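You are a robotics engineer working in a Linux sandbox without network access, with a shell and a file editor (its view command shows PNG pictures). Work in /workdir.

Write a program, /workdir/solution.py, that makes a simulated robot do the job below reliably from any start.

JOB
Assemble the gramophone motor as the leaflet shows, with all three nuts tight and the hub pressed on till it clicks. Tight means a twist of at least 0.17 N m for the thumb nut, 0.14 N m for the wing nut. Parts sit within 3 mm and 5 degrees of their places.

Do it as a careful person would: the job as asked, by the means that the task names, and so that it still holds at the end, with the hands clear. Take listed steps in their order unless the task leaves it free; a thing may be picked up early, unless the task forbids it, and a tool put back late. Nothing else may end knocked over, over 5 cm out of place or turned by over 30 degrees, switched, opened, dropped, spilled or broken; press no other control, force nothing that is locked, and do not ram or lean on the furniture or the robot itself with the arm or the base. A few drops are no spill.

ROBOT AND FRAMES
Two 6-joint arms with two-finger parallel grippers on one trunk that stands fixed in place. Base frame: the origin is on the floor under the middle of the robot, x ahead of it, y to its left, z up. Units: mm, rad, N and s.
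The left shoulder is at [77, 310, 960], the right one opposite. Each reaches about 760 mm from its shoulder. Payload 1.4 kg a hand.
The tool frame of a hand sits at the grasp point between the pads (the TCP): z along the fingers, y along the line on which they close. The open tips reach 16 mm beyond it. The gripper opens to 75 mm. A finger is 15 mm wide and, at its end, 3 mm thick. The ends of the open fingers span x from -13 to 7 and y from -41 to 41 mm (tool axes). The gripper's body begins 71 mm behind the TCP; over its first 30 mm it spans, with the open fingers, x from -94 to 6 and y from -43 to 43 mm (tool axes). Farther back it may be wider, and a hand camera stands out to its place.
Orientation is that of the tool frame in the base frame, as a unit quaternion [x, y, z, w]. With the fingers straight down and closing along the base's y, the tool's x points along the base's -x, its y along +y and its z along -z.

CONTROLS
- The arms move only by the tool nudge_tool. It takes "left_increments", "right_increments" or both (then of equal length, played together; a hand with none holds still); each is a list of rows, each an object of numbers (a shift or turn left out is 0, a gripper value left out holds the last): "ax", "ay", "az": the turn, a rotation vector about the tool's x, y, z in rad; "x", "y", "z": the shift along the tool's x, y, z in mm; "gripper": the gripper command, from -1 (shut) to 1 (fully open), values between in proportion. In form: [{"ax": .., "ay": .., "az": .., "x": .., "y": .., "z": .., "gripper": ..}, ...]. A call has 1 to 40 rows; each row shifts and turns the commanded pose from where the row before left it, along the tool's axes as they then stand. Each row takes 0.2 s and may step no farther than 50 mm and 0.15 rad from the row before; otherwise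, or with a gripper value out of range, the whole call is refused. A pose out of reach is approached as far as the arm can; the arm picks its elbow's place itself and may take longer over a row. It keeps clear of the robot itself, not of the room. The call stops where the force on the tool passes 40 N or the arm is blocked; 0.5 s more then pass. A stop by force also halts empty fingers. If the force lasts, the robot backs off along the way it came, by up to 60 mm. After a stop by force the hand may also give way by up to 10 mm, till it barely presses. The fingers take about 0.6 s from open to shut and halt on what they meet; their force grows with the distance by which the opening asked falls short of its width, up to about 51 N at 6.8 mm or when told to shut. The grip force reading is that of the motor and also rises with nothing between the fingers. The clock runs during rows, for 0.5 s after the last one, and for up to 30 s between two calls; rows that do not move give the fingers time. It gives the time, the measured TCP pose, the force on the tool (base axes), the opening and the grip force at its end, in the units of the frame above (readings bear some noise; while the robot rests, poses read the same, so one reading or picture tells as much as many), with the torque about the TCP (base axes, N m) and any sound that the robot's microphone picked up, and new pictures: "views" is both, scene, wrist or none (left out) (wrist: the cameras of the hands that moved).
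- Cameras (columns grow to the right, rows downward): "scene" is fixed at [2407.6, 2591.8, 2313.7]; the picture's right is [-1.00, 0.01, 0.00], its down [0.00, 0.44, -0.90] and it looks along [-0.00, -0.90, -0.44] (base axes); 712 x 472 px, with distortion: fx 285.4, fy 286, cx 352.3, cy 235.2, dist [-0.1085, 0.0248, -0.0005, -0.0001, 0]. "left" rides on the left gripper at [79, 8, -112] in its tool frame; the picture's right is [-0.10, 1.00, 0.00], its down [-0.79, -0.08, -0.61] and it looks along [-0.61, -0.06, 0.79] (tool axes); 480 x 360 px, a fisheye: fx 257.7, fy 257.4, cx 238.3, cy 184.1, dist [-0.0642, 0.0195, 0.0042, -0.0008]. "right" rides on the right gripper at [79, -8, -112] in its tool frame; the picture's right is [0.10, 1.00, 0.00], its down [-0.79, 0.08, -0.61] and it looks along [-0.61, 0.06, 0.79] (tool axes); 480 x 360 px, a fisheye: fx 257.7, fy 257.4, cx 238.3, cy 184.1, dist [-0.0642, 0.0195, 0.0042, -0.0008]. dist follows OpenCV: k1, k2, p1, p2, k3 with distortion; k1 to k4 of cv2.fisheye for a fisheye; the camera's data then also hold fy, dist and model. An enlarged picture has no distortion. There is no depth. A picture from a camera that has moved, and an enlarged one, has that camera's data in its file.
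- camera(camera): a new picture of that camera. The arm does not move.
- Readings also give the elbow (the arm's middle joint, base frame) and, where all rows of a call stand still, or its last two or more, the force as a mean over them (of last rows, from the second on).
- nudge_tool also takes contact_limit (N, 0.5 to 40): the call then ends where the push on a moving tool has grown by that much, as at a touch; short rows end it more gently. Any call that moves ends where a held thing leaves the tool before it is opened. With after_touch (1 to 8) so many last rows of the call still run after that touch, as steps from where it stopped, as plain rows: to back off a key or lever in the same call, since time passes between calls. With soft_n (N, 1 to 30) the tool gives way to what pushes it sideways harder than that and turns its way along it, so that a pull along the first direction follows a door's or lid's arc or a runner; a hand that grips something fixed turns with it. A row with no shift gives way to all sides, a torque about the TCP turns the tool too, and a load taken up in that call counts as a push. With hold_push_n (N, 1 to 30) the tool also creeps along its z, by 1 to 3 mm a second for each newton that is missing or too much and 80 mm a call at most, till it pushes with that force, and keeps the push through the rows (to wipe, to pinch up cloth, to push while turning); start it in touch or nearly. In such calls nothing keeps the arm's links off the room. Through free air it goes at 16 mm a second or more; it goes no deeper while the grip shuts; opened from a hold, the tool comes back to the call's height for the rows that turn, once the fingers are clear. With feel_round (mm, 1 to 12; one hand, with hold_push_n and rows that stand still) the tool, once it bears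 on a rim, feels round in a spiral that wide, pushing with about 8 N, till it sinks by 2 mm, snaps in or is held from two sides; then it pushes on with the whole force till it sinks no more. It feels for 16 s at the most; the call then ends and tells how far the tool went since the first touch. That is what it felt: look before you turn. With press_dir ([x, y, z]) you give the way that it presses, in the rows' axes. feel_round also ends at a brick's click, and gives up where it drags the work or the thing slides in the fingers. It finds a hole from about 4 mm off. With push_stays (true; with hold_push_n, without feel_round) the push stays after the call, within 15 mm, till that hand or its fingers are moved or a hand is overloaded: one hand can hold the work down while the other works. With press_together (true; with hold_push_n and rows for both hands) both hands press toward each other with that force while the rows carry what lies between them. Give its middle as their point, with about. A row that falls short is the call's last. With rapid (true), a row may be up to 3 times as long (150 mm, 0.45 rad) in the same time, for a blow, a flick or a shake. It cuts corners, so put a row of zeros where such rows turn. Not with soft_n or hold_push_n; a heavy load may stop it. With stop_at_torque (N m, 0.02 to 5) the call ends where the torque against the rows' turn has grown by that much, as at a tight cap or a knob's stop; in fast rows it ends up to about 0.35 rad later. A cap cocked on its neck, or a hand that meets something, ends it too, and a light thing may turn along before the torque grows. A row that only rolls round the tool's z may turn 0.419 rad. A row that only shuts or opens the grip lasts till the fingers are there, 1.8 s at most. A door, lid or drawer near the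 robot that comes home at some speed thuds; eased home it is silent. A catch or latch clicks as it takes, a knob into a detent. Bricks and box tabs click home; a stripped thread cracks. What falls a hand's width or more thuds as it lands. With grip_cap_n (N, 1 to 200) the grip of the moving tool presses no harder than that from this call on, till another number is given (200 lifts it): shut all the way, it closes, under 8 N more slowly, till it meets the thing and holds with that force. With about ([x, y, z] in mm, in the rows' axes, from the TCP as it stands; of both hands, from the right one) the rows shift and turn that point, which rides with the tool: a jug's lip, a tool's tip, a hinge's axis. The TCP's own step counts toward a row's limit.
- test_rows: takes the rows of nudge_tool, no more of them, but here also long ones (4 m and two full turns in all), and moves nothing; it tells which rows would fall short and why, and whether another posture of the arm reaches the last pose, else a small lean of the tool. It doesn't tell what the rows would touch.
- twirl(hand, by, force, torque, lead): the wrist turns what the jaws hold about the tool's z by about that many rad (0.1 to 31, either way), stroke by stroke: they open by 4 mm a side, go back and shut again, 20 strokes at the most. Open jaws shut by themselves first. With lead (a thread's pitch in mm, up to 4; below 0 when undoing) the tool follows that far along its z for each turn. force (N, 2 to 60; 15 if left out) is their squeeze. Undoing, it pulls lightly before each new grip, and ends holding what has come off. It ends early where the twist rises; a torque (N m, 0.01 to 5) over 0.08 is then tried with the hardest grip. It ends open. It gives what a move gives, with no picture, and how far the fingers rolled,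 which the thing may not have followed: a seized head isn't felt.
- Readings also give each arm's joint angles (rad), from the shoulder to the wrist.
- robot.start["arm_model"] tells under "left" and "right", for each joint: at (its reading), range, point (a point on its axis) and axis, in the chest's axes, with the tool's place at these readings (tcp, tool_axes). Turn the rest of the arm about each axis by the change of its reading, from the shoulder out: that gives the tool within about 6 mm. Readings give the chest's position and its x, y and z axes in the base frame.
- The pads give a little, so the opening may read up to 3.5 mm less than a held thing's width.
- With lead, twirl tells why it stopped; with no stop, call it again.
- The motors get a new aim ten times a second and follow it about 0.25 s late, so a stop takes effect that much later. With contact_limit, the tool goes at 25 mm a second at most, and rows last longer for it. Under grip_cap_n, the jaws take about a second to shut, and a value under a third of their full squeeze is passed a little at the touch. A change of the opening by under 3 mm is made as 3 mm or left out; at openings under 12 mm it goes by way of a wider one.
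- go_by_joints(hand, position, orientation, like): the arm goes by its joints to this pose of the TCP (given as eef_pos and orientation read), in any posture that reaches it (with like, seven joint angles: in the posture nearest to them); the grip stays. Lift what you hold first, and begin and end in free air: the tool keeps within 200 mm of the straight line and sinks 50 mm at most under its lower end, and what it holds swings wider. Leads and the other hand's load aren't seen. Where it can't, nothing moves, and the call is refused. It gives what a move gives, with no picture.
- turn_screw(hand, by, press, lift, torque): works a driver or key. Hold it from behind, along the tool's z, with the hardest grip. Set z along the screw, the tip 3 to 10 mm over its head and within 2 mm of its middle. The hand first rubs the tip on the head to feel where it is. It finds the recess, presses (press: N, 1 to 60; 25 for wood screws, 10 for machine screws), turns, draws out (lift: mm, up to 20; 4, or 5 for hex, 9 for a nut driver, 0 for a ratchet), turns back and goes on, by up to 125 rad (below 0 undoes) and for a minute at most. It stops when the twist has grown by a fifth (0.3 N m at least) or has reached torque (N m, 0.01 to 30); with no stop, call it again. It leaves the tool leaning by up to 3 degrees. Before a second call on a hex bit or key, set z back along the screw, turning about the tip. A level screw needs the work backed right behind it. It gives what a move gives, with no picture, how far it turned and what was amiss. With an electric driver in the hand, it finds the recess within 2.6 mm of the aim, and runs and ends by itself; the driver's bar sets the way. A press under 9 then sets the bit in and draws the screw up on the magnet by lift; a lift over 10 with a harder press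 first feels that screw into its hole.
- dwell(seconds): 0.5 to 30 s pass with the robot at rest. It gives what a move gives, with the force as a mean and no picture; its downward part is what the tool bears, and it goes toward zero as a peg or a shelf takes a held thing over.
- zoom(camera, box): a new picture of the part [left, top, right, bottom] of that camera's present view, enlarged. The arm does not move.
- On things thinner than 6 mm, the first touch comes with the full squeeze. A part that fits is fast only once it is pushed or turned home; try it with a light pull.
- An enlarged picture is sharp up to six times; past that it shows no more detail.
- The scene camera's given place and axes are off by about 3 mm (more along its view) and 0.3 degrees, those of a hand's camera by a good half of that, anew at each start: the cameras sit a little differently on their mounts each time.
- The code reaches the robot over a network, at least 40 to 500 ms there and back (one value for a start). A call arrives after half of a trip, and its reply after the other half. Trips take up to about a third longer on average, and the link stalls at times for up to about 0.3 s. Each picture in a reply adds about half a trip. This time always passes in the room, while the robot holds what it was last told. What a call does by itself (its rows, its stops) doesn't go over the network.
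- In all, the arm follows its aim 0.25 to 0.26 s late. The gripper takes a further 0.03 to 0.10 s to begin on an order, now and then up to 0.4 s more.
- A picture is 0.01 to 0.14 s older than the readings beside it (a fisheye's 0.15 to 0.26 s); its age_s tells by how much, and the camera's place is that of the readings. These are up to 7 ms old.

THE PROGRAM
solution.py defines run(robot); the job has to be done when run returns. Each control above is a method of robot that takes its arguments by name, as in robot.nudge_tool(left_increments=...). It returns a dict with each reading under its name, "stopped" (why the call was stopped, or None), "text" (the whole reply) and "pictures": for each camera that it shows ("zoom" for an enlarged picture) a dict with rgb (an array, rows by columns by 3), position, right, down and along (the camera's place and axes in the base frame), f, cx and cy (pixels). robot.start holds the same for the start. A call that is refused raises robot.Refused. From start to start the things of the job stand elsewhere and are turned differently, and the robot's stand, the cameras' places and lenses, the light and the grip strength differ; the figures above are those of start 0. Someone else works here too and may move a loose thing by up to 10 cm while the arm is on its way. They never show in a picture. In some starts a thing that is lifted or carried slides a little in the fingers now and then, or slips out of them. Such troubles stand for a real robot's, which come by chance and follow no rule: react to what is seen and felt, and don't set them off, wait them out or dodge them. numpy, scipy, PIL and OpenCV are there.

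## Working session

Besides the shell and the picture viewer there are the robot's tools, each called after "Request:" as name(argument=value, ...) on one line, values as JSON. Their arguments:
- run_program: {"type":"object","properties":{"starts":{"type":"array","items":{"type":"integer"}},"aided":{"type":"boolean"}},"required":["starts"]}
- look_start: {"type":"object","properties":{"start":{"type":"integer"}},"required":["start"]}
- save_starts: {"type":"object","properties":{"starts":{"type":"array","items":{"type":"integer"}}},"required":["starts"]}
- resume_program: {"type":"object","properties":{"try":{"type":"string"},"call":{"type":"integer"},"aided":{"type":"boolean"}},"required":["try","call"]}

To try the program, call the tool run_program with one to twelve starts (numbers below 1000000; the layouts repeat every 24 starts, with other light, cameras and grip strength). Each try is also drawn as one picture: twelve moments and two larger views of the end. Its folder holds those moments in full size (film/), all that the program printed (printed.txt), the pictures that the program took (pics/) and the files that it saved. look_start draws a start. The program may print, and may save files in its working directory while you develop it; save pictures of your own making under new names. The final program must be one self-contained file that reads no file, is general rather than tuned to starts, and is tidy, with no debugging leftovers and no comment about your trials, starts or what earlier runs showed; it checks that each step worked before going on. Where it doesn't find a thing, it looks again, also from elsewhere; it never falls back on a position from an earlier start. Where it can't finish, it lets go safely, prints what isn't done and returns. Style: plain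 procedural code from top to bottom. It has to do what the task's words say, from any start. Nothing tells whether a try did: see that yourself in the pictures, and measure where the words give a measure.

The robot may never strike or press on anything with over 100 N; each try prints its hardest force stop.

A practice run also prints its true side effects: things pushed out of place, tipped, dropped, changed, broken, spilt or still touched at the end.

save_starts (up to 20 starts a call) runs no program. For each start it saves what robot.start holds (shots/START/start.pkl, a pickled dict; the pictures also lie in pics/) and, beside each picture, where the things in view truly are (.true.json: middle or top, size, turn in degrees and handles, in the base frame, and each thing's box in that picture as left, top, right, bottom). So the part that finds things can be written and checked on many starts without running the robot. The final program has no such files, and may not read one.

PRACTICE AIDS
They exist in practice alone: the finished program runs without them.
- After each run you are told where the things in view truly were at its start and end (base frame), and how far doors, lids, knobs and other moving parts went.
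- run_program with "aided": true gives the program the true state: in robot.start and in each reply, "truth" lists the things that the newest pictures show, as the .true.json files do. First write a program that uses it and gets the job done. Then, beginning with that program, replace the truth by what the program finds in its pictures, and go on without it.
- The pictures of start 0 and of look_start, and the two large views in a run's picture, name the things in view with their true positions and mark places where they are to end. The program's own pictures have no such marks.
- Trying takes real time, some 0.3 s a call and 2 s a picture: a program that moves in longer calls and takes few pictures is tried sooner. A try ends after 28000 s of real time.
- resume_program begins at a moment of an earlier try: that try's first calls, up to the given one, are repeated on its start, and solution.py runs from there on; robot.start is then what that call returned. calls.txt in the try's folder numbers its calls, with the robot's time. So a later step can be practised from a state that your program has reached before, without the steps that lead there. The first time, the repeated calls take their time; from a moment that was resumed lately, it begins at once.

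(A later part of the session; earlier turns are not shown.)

View /workdir/tmp/m.jpg

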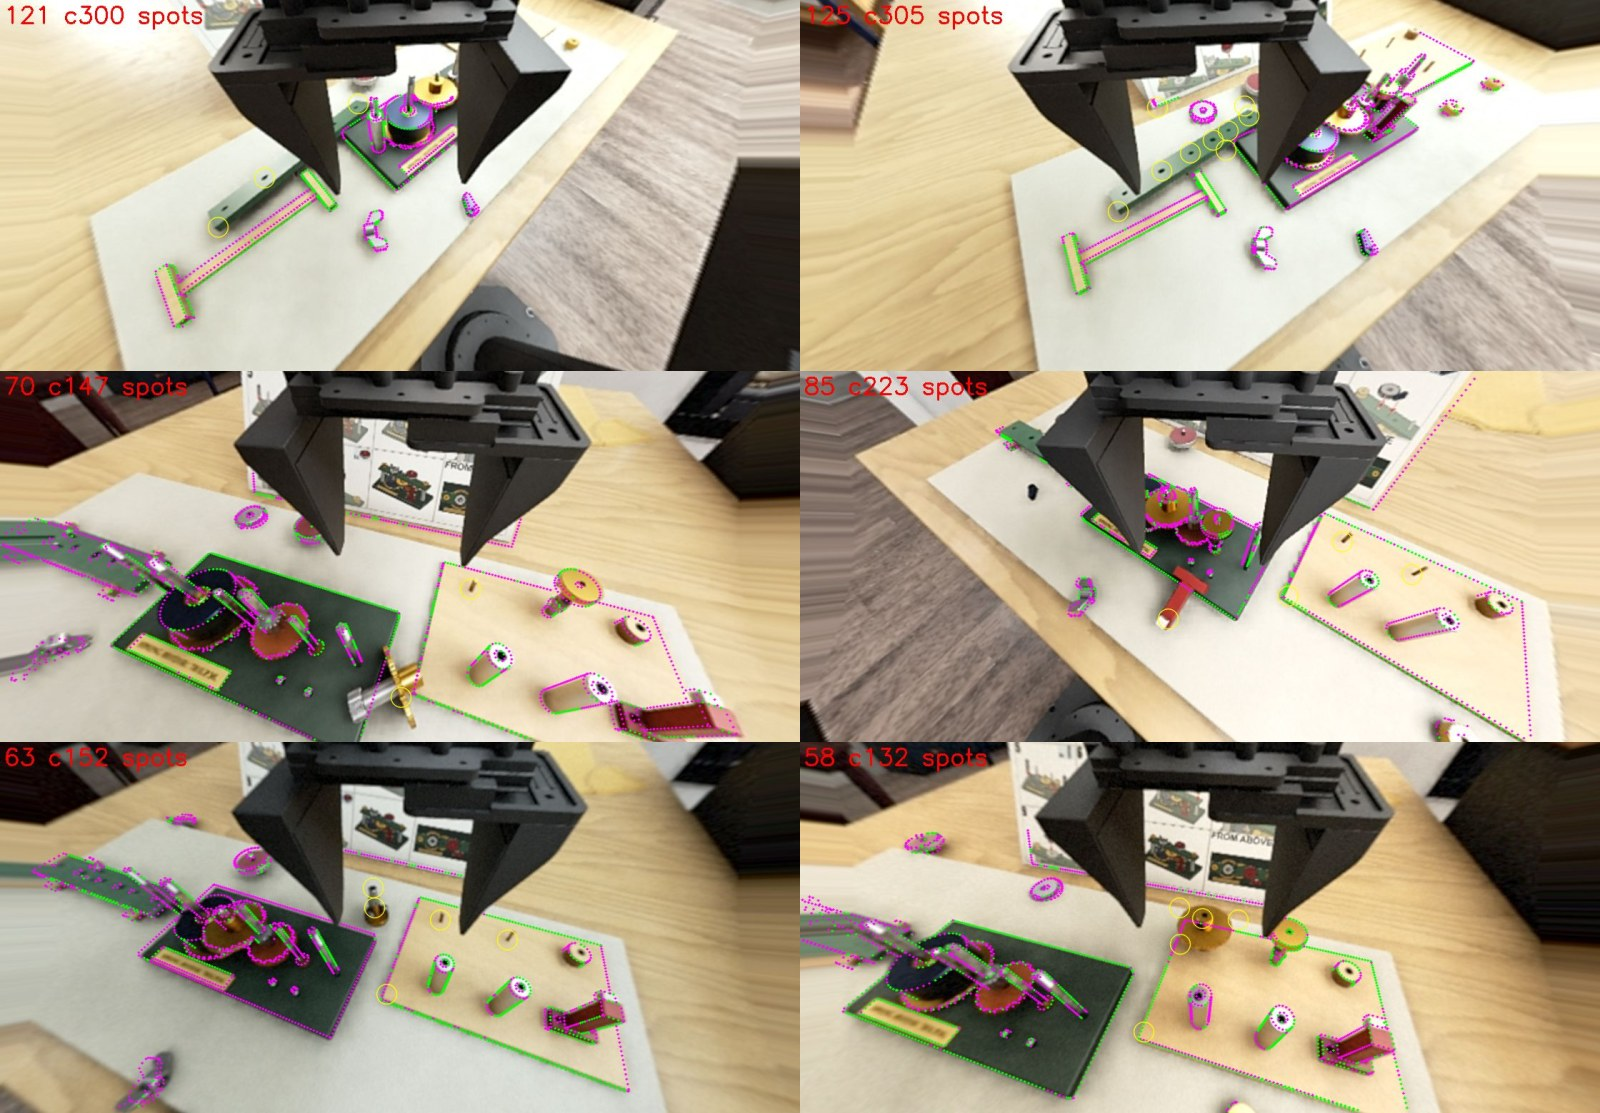

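```bash
cd /workdir && wc -l src/*.py && cat mk.sh && cat src/10_math.py src/20_solids.py src/25_things.py
```

```text
   138 src/10_math.py
   193 src/20_solids.py
   183 src/25_things.py
   209 src/30_vision.py
   401 src/40_arm.py
    99 src/50_survey.py
   220 src/55_finding.py
   218 src/60_grips.py
   236 src/70_handling.py
    81 src/75_fastening.py
   106 src/80_job.py
    95 src/base0.py
   177 src/devhook.py
   149 src/eng0.py
    21 src/exp1.py
    31 src/exp10.py
    13 src/exp11.py
    18 src/exp12.py
    21 src/exp13.py
    36 src/exp14.py
    32 src/exp15.py
    41 src/exp16.py
    32 src/exp17.py
    52 src/exp18.py
    26 src/exp19.py
    28 src/exp2.py
    15 src/exp20.py
    22 src/exp21.py
    28 src/exp3.py
    32 src/exp4.py
    21 src/exp5.py
    58 src/exp6.py
    28 src/exp7.py
    17 src/exp8.py
    20 src/exp9.py
     1 src/first.py
     1 src/full.py
  3099 total
#!/bin/bash
# ./mk.sh            final build;  ./mk.sh expN [state.pkl]   dev build
cd /workdir
cat src/[1-8][0-9]_*.py > solution.py
if [ -n "$1" ]; then
  cat src/devhook.py >> solution.py
  if [ -n "$2" ]; then python3 -c "
import base64,zlib,sys
print('STATE=',repr(base64.b64encode(zlib.compress(open('$2','rb').read(),9)).decode()))" >> solution.py; fi
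  cat src/$1.py >> solution.py
fi
python3 -m py_compile solution.py && wc -l solution.py
"""Assembles the gramophone motor. Lengths are in mm, angles in rad, poses are 4x4 matrices."""
from functools import lru_cache
from types import SimpleNamespace

import cv2
import numpy as np
from scipy.spatial import ConvexHull
from scipy.spatial.transform import Rotation

job = SimpleNamespace()     # what is known while the job runs; filled in by run()


# ---------------------------------------------------------------- poses

UP = np.array([0.0, 0.0, 1.0])
DEG = np.pi / 180


def unit(v):
    v = np.asarray(v, float)
    return v / (np.linalg.norm(v, axis=-1, keepdims=True) + 1e-12)


def rot(v):
    return cv2.Rodrigues(np.asarray(v, float))[0]


def rotvec(R):
    return Rotation.from_matrix(R).as_rotvec()


def pose(R=np.eye(3), p=(0, 0, 0)):
    T = np.eye(4)
    T[:3, :3], T[:3, 3] = R, p
    return T


def shift(x, y, z):
    return pose(p=(x, y, z))


def spin(angle):
    return pose(rot([0, 0, angle]))


def inv(T):
    return pose(T[:3, :3].T, -T[:3, :3].T @ T[:3, 3])


def apply(T, points):
    return np.asarray(points, float) @ T[:3, :3].T + T[:3, 3]


def twist(x, pivot=np.zeros(3)):
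    """The motion that turns by x[3:] about the pivot and shifts by x[:3]."""
    R = rot(x[3:])
    return pose(R, pivot + x[:3] - R @ pivot)


def untwist(T, pivot=np.zeros(3)):
    return np.r_[apply(T, pivot) - pivot, rotvec(T[:3, :3])]


def turn_onto(a, b):
    """The least rotation that takes direction a to direction b."""
    a, b = unit(a), unit(b)
    axis = np.cross(a, b)
    if np.linalg.norm(axis) < 1e-9:
        axis = np.cross(a, [0.6, 0.8, 0.0])
    return rot(unit(axis) * np.arccos(np.clip(a @ b, -1, 1)))


def turned(T, R, pivot):
    return pose(R, pivot - R @ pivot) @ T


def angle_between(a, b):
    return np.arccos(np.clip(unit(a) @ unit(b), -1, 1))


def heading(T):
    return np.arctan2(T[1, 0], T[0, 0])


def wrap(angle, period=2 * np.pi):
    return (angle + period / 2) % period - period / 2


def downward(yaw, lean):
    """Fingers down with the camera behind them, facing yaw, the tips leaning forward by lean."""
    return rot([0, 0, yaw]) @ rot([0, -lean, 0]) @ np.diag([-1.0, 1.0, -1.0])


# ---------------------------------------------------------------- the arms' geometry

HANDS = {'left': 1.0, 'right': -1.0}
WRIST = np.array([-44.0, 0.0, -166.3])
UPPER_ARM, FOREARM, WRIST_LINK, ELBOW_BEND = 264.0, 252.2, 74.0, 0.2401
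JOINT_LOW = np.array([-2.583, -1.536, ELBOW_BEND + 0.1, -1.536, 0.035, -2.059])
JOINT_HIGH = np.array([3.019, 2.059, 3.054, 1.536, 3.107, 2.059])


def shoulder(hand):
    return np.array([60.0, 300.0 * HANDS[hand], 960.0])


def forward(hand, q):
    """The tool's pose at six joint angles."""
    side = HANDS[hand]
    a, b, c = q[1], q[1] + q[2] - ELBOW_BEND, q[1] + q[2] + q[3]
    out = 20 + UPPER_ARM * np.sin(a) + FOREARM * np.sin(b) + WRIST_LINK * np.sin(c)
    up = UPPER_ARM * np.cos(a) + FOREARM * np.cos(b) + WRIST_LINK * np.cos(c)
    swing = rot([0, 0, -side * q[0]])
    R = swing @ rot([0, c, 0]) @ rot([side * (np.pi / 2 - q[4]), 0, 0]) @ rot([0, 0, -side * q[5]])
    return pose(R, shoulder(hand) + swing @ [out, 0, up] - R @ WRIST)


def backward(hand, T):
    """The six joint angles for a pose of the tool; the elbow is straight if that is too far."""
    side = HANDS[hand]
    w = apply(T, WRIST) - shoulder(hand)
    swing = np.arctan2(w[1], w[0])
    R = rot([0, 0, -swing]) @ T[:3, :3]
    c = np.arctan2(R[0, 2], R[2, 2]) % (2 * np.pi)
    out = np.hypot(w[0], w[1]) - 20 - WRIST_LINK * np.sin(c)
    up = w[2] - WRIST_LINK * np.cos(c)
    cosine = min((out ** 2 + up ** 2 - UPPER_ARM ** 2 - FOREARM ** 2) / (2 * UPPER_ARM * FOREARM), 1.0)
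    bend = np.arccos(cosine)
    a = np.arctan2(out, up) - np.arctan2(FOREARM * np.sin(bend), UPPER_ARM + FOREARM * cosine)
    return np.array([-side * swing, a, bend + ELBOW_BEND, c - a - bend - ELBOW_BEND,
                     np.pi / 2 + side * np.arcsin(np.clip(R[1, 2], -1, 1)),
                     -side * np.arctan2(R[1, 0], R[1, 1])])


def within_limits(hand, T):
    return forward(hand, np.clip(backward(hand, T), JOINT_LOW + 0.01, JOINT_HIGH - 0.01))


# ---------------------------------------------------------------- solids
# A solid holds samples of its visible edges, the rods and convex hulls that hide things behind
# them, and convex lumps that stand for its bulk.

SAMPLE = 0.5
POINT, ALONG, FACE_A, FACE_B, BRIGHT = (slice(i, i + 3) for i in range(0, 15, 3))
LIMB, CREASE, TOOTH = 15, 16, 17


def solid():
    return SimpleNamespace(edges=np.zeros((0, 18)), rods=np.zeros((0, 5)), hulls=[], lumps=[], inset=0.25)


def add_edge(m, points, along, face_a, face_b, bright=(0, 0, 0), limb=0.0, crease=1.0, tooth=0.0):
    """bright points to the edge's brighter side; limb is the radius of a round flank; crease is the
    edge's weight where both of its faces show; tooth is the angle from one tooth to the next."""
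    rows = np.zeros((len(points), 18))
    for columns, value in ((POINT, points), (ALONG, along), (FACE_A, face_a), (FACE_B, face_b),
                           (BRIGHT, bright), (LIMB, limb), (CREASE, crease), (TOOTH, tooth)):
        rows[:, columns] = value
    m.edges = np.vstack([m.edges, rows])


def steps_along(length):
    count = max(1, int(length / SAMPLE))
    return (np.arange(count) + 0.5) / count


def add_line(m, a, b, face_a, face_b, **kind):
    a, b = np.asarray(a, float), np.asarray(b, float)
    points = a + np.outer(steps_along(np.linalg.norm(b - a)), b - a)
    add_edge(m, points, unit(b - a), face_a, face_b, **kind)


def spokes(angles):
    return np.c_[np.cos(angles), np.sin(angles), np.zeros(len(angles))]


def add_ring(m, centre, radius, face_a, face_b, hole=False):
    """The faces' normals are given as (outward, upward)."""
    out = spokes(2 * np.pi * steps_along(2 * np.pi * radius))
    add_edge(m, centre + radius * out, np.cross(UP, out), face_a[0] * out + face_a[1] * UP,
             face_b[0] * out + face_b[1] * UP, bright=out * hole)


def add_bore(m, x, y, z, radius, facing=1):
    add_ring(m, (x, y, z), radius, (0, facing), (0, facing), hole=True)


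def add_rod(m, x, y, radius, z0, z1, top_radius=None):
    top_radius = top_radius or radius
    m.rods = np.vstack([m.rods, (x, y, min(radius, top_radius), z0, z1)])
    out = spokes(np.arange(20) * np.pi / 10)
    m.lumps.append(np.vstack([(x, y, z0) + radius * out, (x, y, z1) + top_radius * out]))


def add_lathe(m, profile, x=0.0, y=0.0):
    """A turned piece; its profile of (radius, height) runs from below up. Inner corners get a ring."""
    profile = np.array(profile, float)
    normals = unit(np.diff(profile, axis=0)[:, ::-1] * [1, -1])
    for (radius, z), before, after in zip(profile[1:], normals, normals[1:]):
        add_ring(m, (x, y, z), radius, before, after)
    for (r0, z0), (r1, z1) in zip(profile, profile[1:]):
        if z1 > z0:
            add_rod(m, x, y, r0, z0, z1, r1)
            t = steps_along(z1 - z0)
            for side in (1, -1):
                add_edge(m, (x, y, z0) + np.outer(t * (z1 - z0), UP), UP, 0, 0,
                         limb=side * (r0 + t * (r1 - r0)))


def add_post(m, x, y, radius, z0, z1, point, tip_radius):
    add_lathe(m, [(radius, z0), (radius, z1 - point), (tip_radius, z1), (0, z1)], x, y)


def add_hull(m, corners):
    corners = np.asarray(corners, float)
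    m.hulls.append(np.unique(ConvexHull(corners).equations.round(4), axis=0))
    m.lumps.append(corners)


def add_prism(m, base, rise, dark=False, skip=(), **kind):
    """A convex polygon drawn out along rise; the sides listed in skip get no edges."""
    base, rise = np.asarray(base, float), np.asarray(rise, float)
    add_hull(m, np.vstack([base, base + rise]))
    up, following = unit(rise), np.roll(base, -1, 0)
    outs = unit(np.cross(following - base, up))
    outs *= np.sign(((base - base.mean(0)) * outs).sum(1))[:, None]
    for i, (a, b, out) in enumerate(zip(base, following, outs)):
        if i in skip:
            continue
        lines = [(a, b, -up), (a + rise, b + rise, up)]
        if (i - 1) % len(base) not in skip:
            lines.append((a, a + rise, outs[i - 1]))
        for start, end, face in lines:
            add_line(m, start, end, out, face, bright=(out + face) * dark, **kind)


def oblong(x0, x1, y0, y1, z):
    return np.array([(x0, y0, z), (x1, y0, z), (x1, y1, z), (x0, y1, z)], float)


def add_box(m, x0, x1, y0, y1, z0, z1, **kind):
    add_prism(m, oblong(x0, x1, y0, y1, z0), (0, 0, z1 - z0), **kind)


def add_gear(m, count, tooth, z0, z1, uprights=False):
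    """tooth lists the corners of one tooth as (fraction of the pitch, radius)."""
    radii = [radius for _, radius in tooth]
    add_rod(m, 0, 0, max(radii), z0, z1)
    m.rods[-1, 2] = np.mean(radii)
    angles = [(i + part) * 2 * np.pi / count for i in range(count) for part, _ in tooth]
    corners = spokes(angles) * np.tile(radii, count)[:, None]
    outs, pitch = unit(np.cross(np.roll(corners, -1, 0) - corners, UP)), 2 * np.pi / count
    for i, (a, b, out) in enumerate(zip(corners, np.roll(corners, -1, 0), outs)):
        add_line(m, a + z1 * UP, b + z1 * UP, out, UP, tooth=pitch)
        add_line(m, a + z0 * UP, b + z0 * UP, out, -UP, tooth=pitch)
        if uprights and radii[i % len(tooth)] == max(radii):
            add_line(m, a + z0 * UP, a + z1 * UP, out, outs[i - 1], crease=0.3, tooth=pitch)


def spur(root, tip):
    return [(-0.4, root), (-0.1, tip), (0.1, tip), (0.4, root)]


def moved_edges(edges, T):
    edges = edges.copy()
    edges[:, :15] = (edges[:, :15].reshape(-1, 3) @ T[:3, :3].T).reshape(-1, 15)
    edges[:, POINT] += T[:3, 3]
    return edges


def tooth_phases(edges, count):
    """The edges with their teeth turned on by even shares of a pitch."""
    plain, teeth = edges[edges[:, TOOTH] == 0], edges[edges[:, TOOTH] > 0]
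    if len(teeth) == 0:
        return [edges]
    return [np.vstack([plain, moved_edges(teeth, spin(teeth[0, TOOTH] * (i / count - 0.5)))]) for i in range(count)]


def joined(pieces):
    """One solid from upright (solid, pose) pieces; how their teeth are turned counts as unknown."""
    whole = solid()
    for m, T in pieces:
        whole.edges = np.vstack([whole.edges, moved_edges(m.edges[m.edges[:, TOOTH] == 0], T)])
        for x, y, radius, z0, z1 in m.rods:
            x, y, lift = apply(T, (x, y, 0))
            whole.rods = np.vstack([whole.rods, (x, y, radius, z0 + lift, z1 + lift)])
        whole.hulls += [planes @ inv(T) for planes in m.hulls]
        whole.lumps += [apply(T, corners) for corners in m.lumps]
    return whole


def corners_of(m):
    return np.vstack(m.lumps)


def middle_of(m, T):
    corners = corners_of(m)
    return apply(T, (corners.min(0) + corners.max(0)) / 2)


def size_of(m):
    return np.linalg.norm(np.ptp(corners_of(m), axis=0))


def swollen(m, by):
    """The solid, hiding a little more than it does."""
    return SimpleNamespace(**{**vars(m), 'inset': -by})


def hidden(m, eye, points):
    """Which of the points the solid hides from the eye; all in the solid's frame."""
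    rays, inset = eye - points, m.inset
    x, y, radius, z0, z1 = m.rods.T
    px, py = points[:, :1] - x, points[:, 1:2] - y
    a = (rays[:, :2] ** 2).sum(1)[:, None] + 1e-9
    b = px * rays[:, :1] + py * rays[:, 1:2]
    square = b * b - a * (px * px + py * py - (radius - inset) ** 2)
    root = np.sqrt(np.maximum(square, 0))
    low = (z0 + inset / 2 - points[:, 2:]) / (rays[:, 2:] + 1e-9)
    high = (z1 - inset / 2 - points[:, 2:]) / (rays[:, 2:] + 1e-9)
    enter = np.maximum(np.maximum((-b - root) / a, np.minimum(low, high)), 0)
    leave = np.minimum(np.minimum((-b + root) / a, np.maximum(low, high)), 1)
    covered = ((square > 0) & (enter < leave)).any(1)
    for planes in m.hulls:
        rate = rays @ planes[:, :3].T + 1e-9
        t = -(points @ planes[:, :3].T + planes[:, 3] + inset) / rate
        enter = np.maximum(np.where(rate < 0, t, 0).max(1), 0)
        covered |= enter < np.minimum(np.where(rate > 0, t, 1).min(1), 1)
    return covered


# ---------------------------------------------------------------- the things of the job
# Each stands on z = 0, and a part's origin lies on the axis of its bore. The bed's own frame (x away
# from the robot, y to its left) is the frame in which all the work is planned.

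STUD, ARBOR, WHEEL_POST, BUSH, GOVERNOR_POST = 100.0, 50.0, 5.0, -31.0, -59.0     # y on the bed
PLATE_TOP, WASHER_TOP, BRIDGE_LEVEL, BRIDGE_TOP = 16.0, 18.0, 78.0, 86.0          # z on the bed
BRAKE_X, BRAKE_PINS = -31.0, (-46.0, -72.0)
PAWL_PIN, STOP_PIN = (10.9, 23.5), (-5.0, 20.55)
BOARD_TOP, TABLE_TOP = 0.0, -12.0
BOARD = (-140.0, 160.0, -400.0, 400.0)                                            # the board under the bed


def make_bed():
    m = solid()
    add_box(m, -54.6, 54.6, -119.6, 119.6, 0.4, 15.6, dark=True, crease=0)
    label = oblong(-52, -38, 0, 100, PLATE_TOP)
    for a, b in zip(label, np.roll(label, -1, 0)):
        add_line(m, a, b, UP, UP, bright=unit(np.cross(UP, b - a)))
    for y in (STUD, -STUD):
        add_post(m, 0, y, 3, PLATE_TOP, 103, 1.5, 2)
    for y, washer, radius, top, point, tip in ((ARBOR, 7.95, 4, 105, 1.6, 2.95), (WHEEL_POST, 6.95, 3, 85, 2, 1.2),
                                               (GOVERNOR_POST, 6.35, 2.45, 85, 2, 1)):
        add_lathe(m, [(washer, PLATE_TOP), (washer, WASHER_TOP), (0, WASHER_TOP)], 0, y)
        add_post(m, 0, y, radius, WASHER_TOP, top, point, tip)
    add_lathe(m, [(7.9, PLATE_TOP), (7.9, 36), (0, 36)], 0, BUSH)
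    add_bore(m, 0, BUSH, 36, 3.6)
    for y in BRAKE_PINS:
        add_post(m, BRAKE_X, y, 2.25, PLATE_TOP, 25.1, 1.5, 1.4)
    return m


def make_barrel():
    m = solid()
    add_gear(m, 72, spur(34.75, 37), 0, 4)
    add_lathe(m, [(29, 4), (29, 30.7), (0, 30.7)])
    add_lathe(m, [(8.8, 30.7), (8.8, 32), (0, 32)])
    add_bore(m, 0, 0, 32, 4.25)
    add_bore(m, 0, 0, 0, 4.25, facing=-1)
    return m


def make_spindle():
    m = solid()
    add_lathe(m, [(0, 0), (2, 0), (3.45, 2), (3.45, 21.5)])
    add_gear(m, 44, spur(20.9, 22.6), 21.5, 25.3)
    add_lathe(m, [(3.45, 25.3), (3.45, 35)])
    add_lathe(m, [(8.7, 35), (8.7, 48)])
    add_lathe(m, [(8, 48), (3.45, 48), (3.45, 86.6), (2, 90), (0, 90)])
    return m


def make_second_wheel():
    m = solid()
    add_lathe(m, [(9.9, 0), (9.9, 8)])
    add_lathe(m, [(6.3, 8), (6.3, 36)])
    add_gear(m, 56, spur(27, 28.85), 35.8, 39.75)
    add_lathe(m, [(8.85, 39.75), (8.85, 55.7), (0, 55.7)])
    add_bore(m, 0, 0, 55.9, 3.3)
    return m


def make_governor():
    m = solid()
    add_lathe(m, [(0, 0), (5, 0), (5, 17), (6.7, 17), (6.7, 27), (4.75, 27), (4.75, 50.6)])
    add_rod(m, 0, 0, 13, 37, 47)
    add_lathe(m, [(0, 50.6), (16, 50.6), (16, 58), (0, 58)])
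    add_bore(m, 0, 0, 58, 2.55)
    return m


def make_brake():
    m = solid()
    add_box(m, -8.8, 8.8, -18.85, 18.85, 0, 10)
    add_box(m, -5.75, 6.8, -6.8, 6.8, 10, 61)
    add_box(m, 6.8, 14, -4.8, 4.8, 52, 60)
    for y in (-13, 13):
        add_bore(m, 0, y, 10, 2.9)
    return m


def make_pillar():
    m = solid()
    add_lathe(m, [(0, 0.2), (8, 0.2), (8, 61.8), (0, 61.8)])
    add_bore(m, 0, 0, 62, 3.3)
    add_bore(m, 0, 0, 0, 3.3, facing=-1)
    return m


def make_bridge():
    m = solid()
    add_box(m, -20, 20, -116, 116, 0, 8)
    for y, radius in ((STUD, 3.45), (-STUD, 3.45), (ARBOR, 4.45), (WHEEL_POST, 3.5), (BUSH, 4.35), (GOVERNOR_POST, 2.95)):
        add_bore(m, 0, y, 8, radius)
    add_post(m, *PAWL_PIN, 2.15, 8, 19, 1.1, 1.1)
    add_post(m, *STOP_PIN, 1.5, 8, 15, 1, 0.6)
    return m


def make_thumb_nut():
    m = solid()
    add_lathe(m, [(0, 0), (7, 0), (7, 4.2)])
    add_lathe(m, [(11.7, 4.2), (11.7, 13.8)])
    add_gear(m, 24, [(-0.4, 11.45), (-0.18, 11.93), (0.18, 11.93), (0.4, 11.45)], 4.2, 13.8)
    add_bore(m, 0, 0, 14, 3.35)
    add_bore(m, 0, 0, 0, 3.35, facing=-1)
    return m


def make_ratchet():
    m = solid()
    add_gear(m, 24, [(0, 17.25), (0.2, 20.1)], 0, 8, uprights=True)
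    add_bore(m, 0, 0, 8, 4.35)
    add_bore(m, 0, 0, 0, 4.35, facing=-1)
    return m


def make_pawl():
    m = solid()
    add_lathe(m, [(0, 0), (5.45, 0), (5.45, 10), (0, 10)])
    m.edges = m.edges[m.edges[:, 0] < 3.6]
    add_prism(m, [(3.4, -3.7, 0), (20.8, -1.7, 0), (18.7, 3.3, 0), (3.4, 4.45, 0)], (0, 0, 10), skip=(3,))
    add_bore(m, 0, 0, 10, 2.45)
    add_bore(m, 0, 0, 0, 2.45, facing=-1)
    return m


def make_wing_nut():
    m = solid()
    add_lathe(m, [(0, 0), (8, 0), (8, 11.5), (0, 11.5)])
    add_bore(m, 0, 0, 11.5, 4.25)
    add_bore(m, 0, 0, 0, 4.25, facing=-1)
    wing = [(7.7, 2.3), (19.8, 8.4), (20.9, 10), (20.9, 18.7), (18.8, 21), (12.5, 20.5), (7.7, 12)]
    for side in (1, -1):
        add_prism(m, [(-2, side * y, z) for y, z in wing], (4, 0, 0), skip=(6,))
    return m


def make_hub():
    m = solid()
    add_lathe(m, [(0, 0), (10.8, 0), (10.8, 12.6), (24, 12.6), (24, 20.8), (0, 20.8)])
    add_lathe(m, [(22.2, 20.8), (22.2, 21.8), (0, 21.8)])
    add_lathe(m, [(9, 21.8), (3.5, 21.8), (3.5, 29.5), (1.5, 32), (0, 32)])
    return m


def make_peg_board():
    m = solid()
    add_box(m, -69.6, 69.6, -109.6, 109.6, 0.4, 7.6, crease=0.3)
    m.hulls = []
    add_lathe(m, [(11, 8), (11, 24), (0, 24)], 40, -75)
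    return m


def make_bridge_rest():
    m = solid()
    for y in (-80, 80):
        add_box(m, -30, 30, y - 5, y + 5, 0, 10)
    add_box(m, -5, 5, -75, 75, 0, 10)
    return m


def make_leaflet():
    """A sheet that leans back on its foot; its bulk rises in steps."""
    m = solid()
    add_prism(m, [(0, -210, 0), (140, -210, 265), (144, -210, 263), (5, -210, 0)], (0, 420, 0))
    add_box(m, 3, 193, -210, 210, 0, 2)
    m.lumps = [np.vstack([oblong(x, 193, -210, 210, z) for z in (0, (x + 7) * 265 / 140)]) for x in range(0, 140, 7)]
    return m


def make_board():
    m = solid()
    add_box(m, *BOARD, TABLE_TOP, BOARD_TOP)
    m.hulls[0] = m.hulls[0] @ shift(0, 0, 2)
    return m


def make_unexplored():
    """The room that is left free till the bench has been looked over."""
    m = solid()
    m.lumps = [oblong(*BOARD, 100)] + [oblong(188 + 8 * step, 520, -290, 220, 14 * (step + 1)) for step in range(24)]
    return m
```

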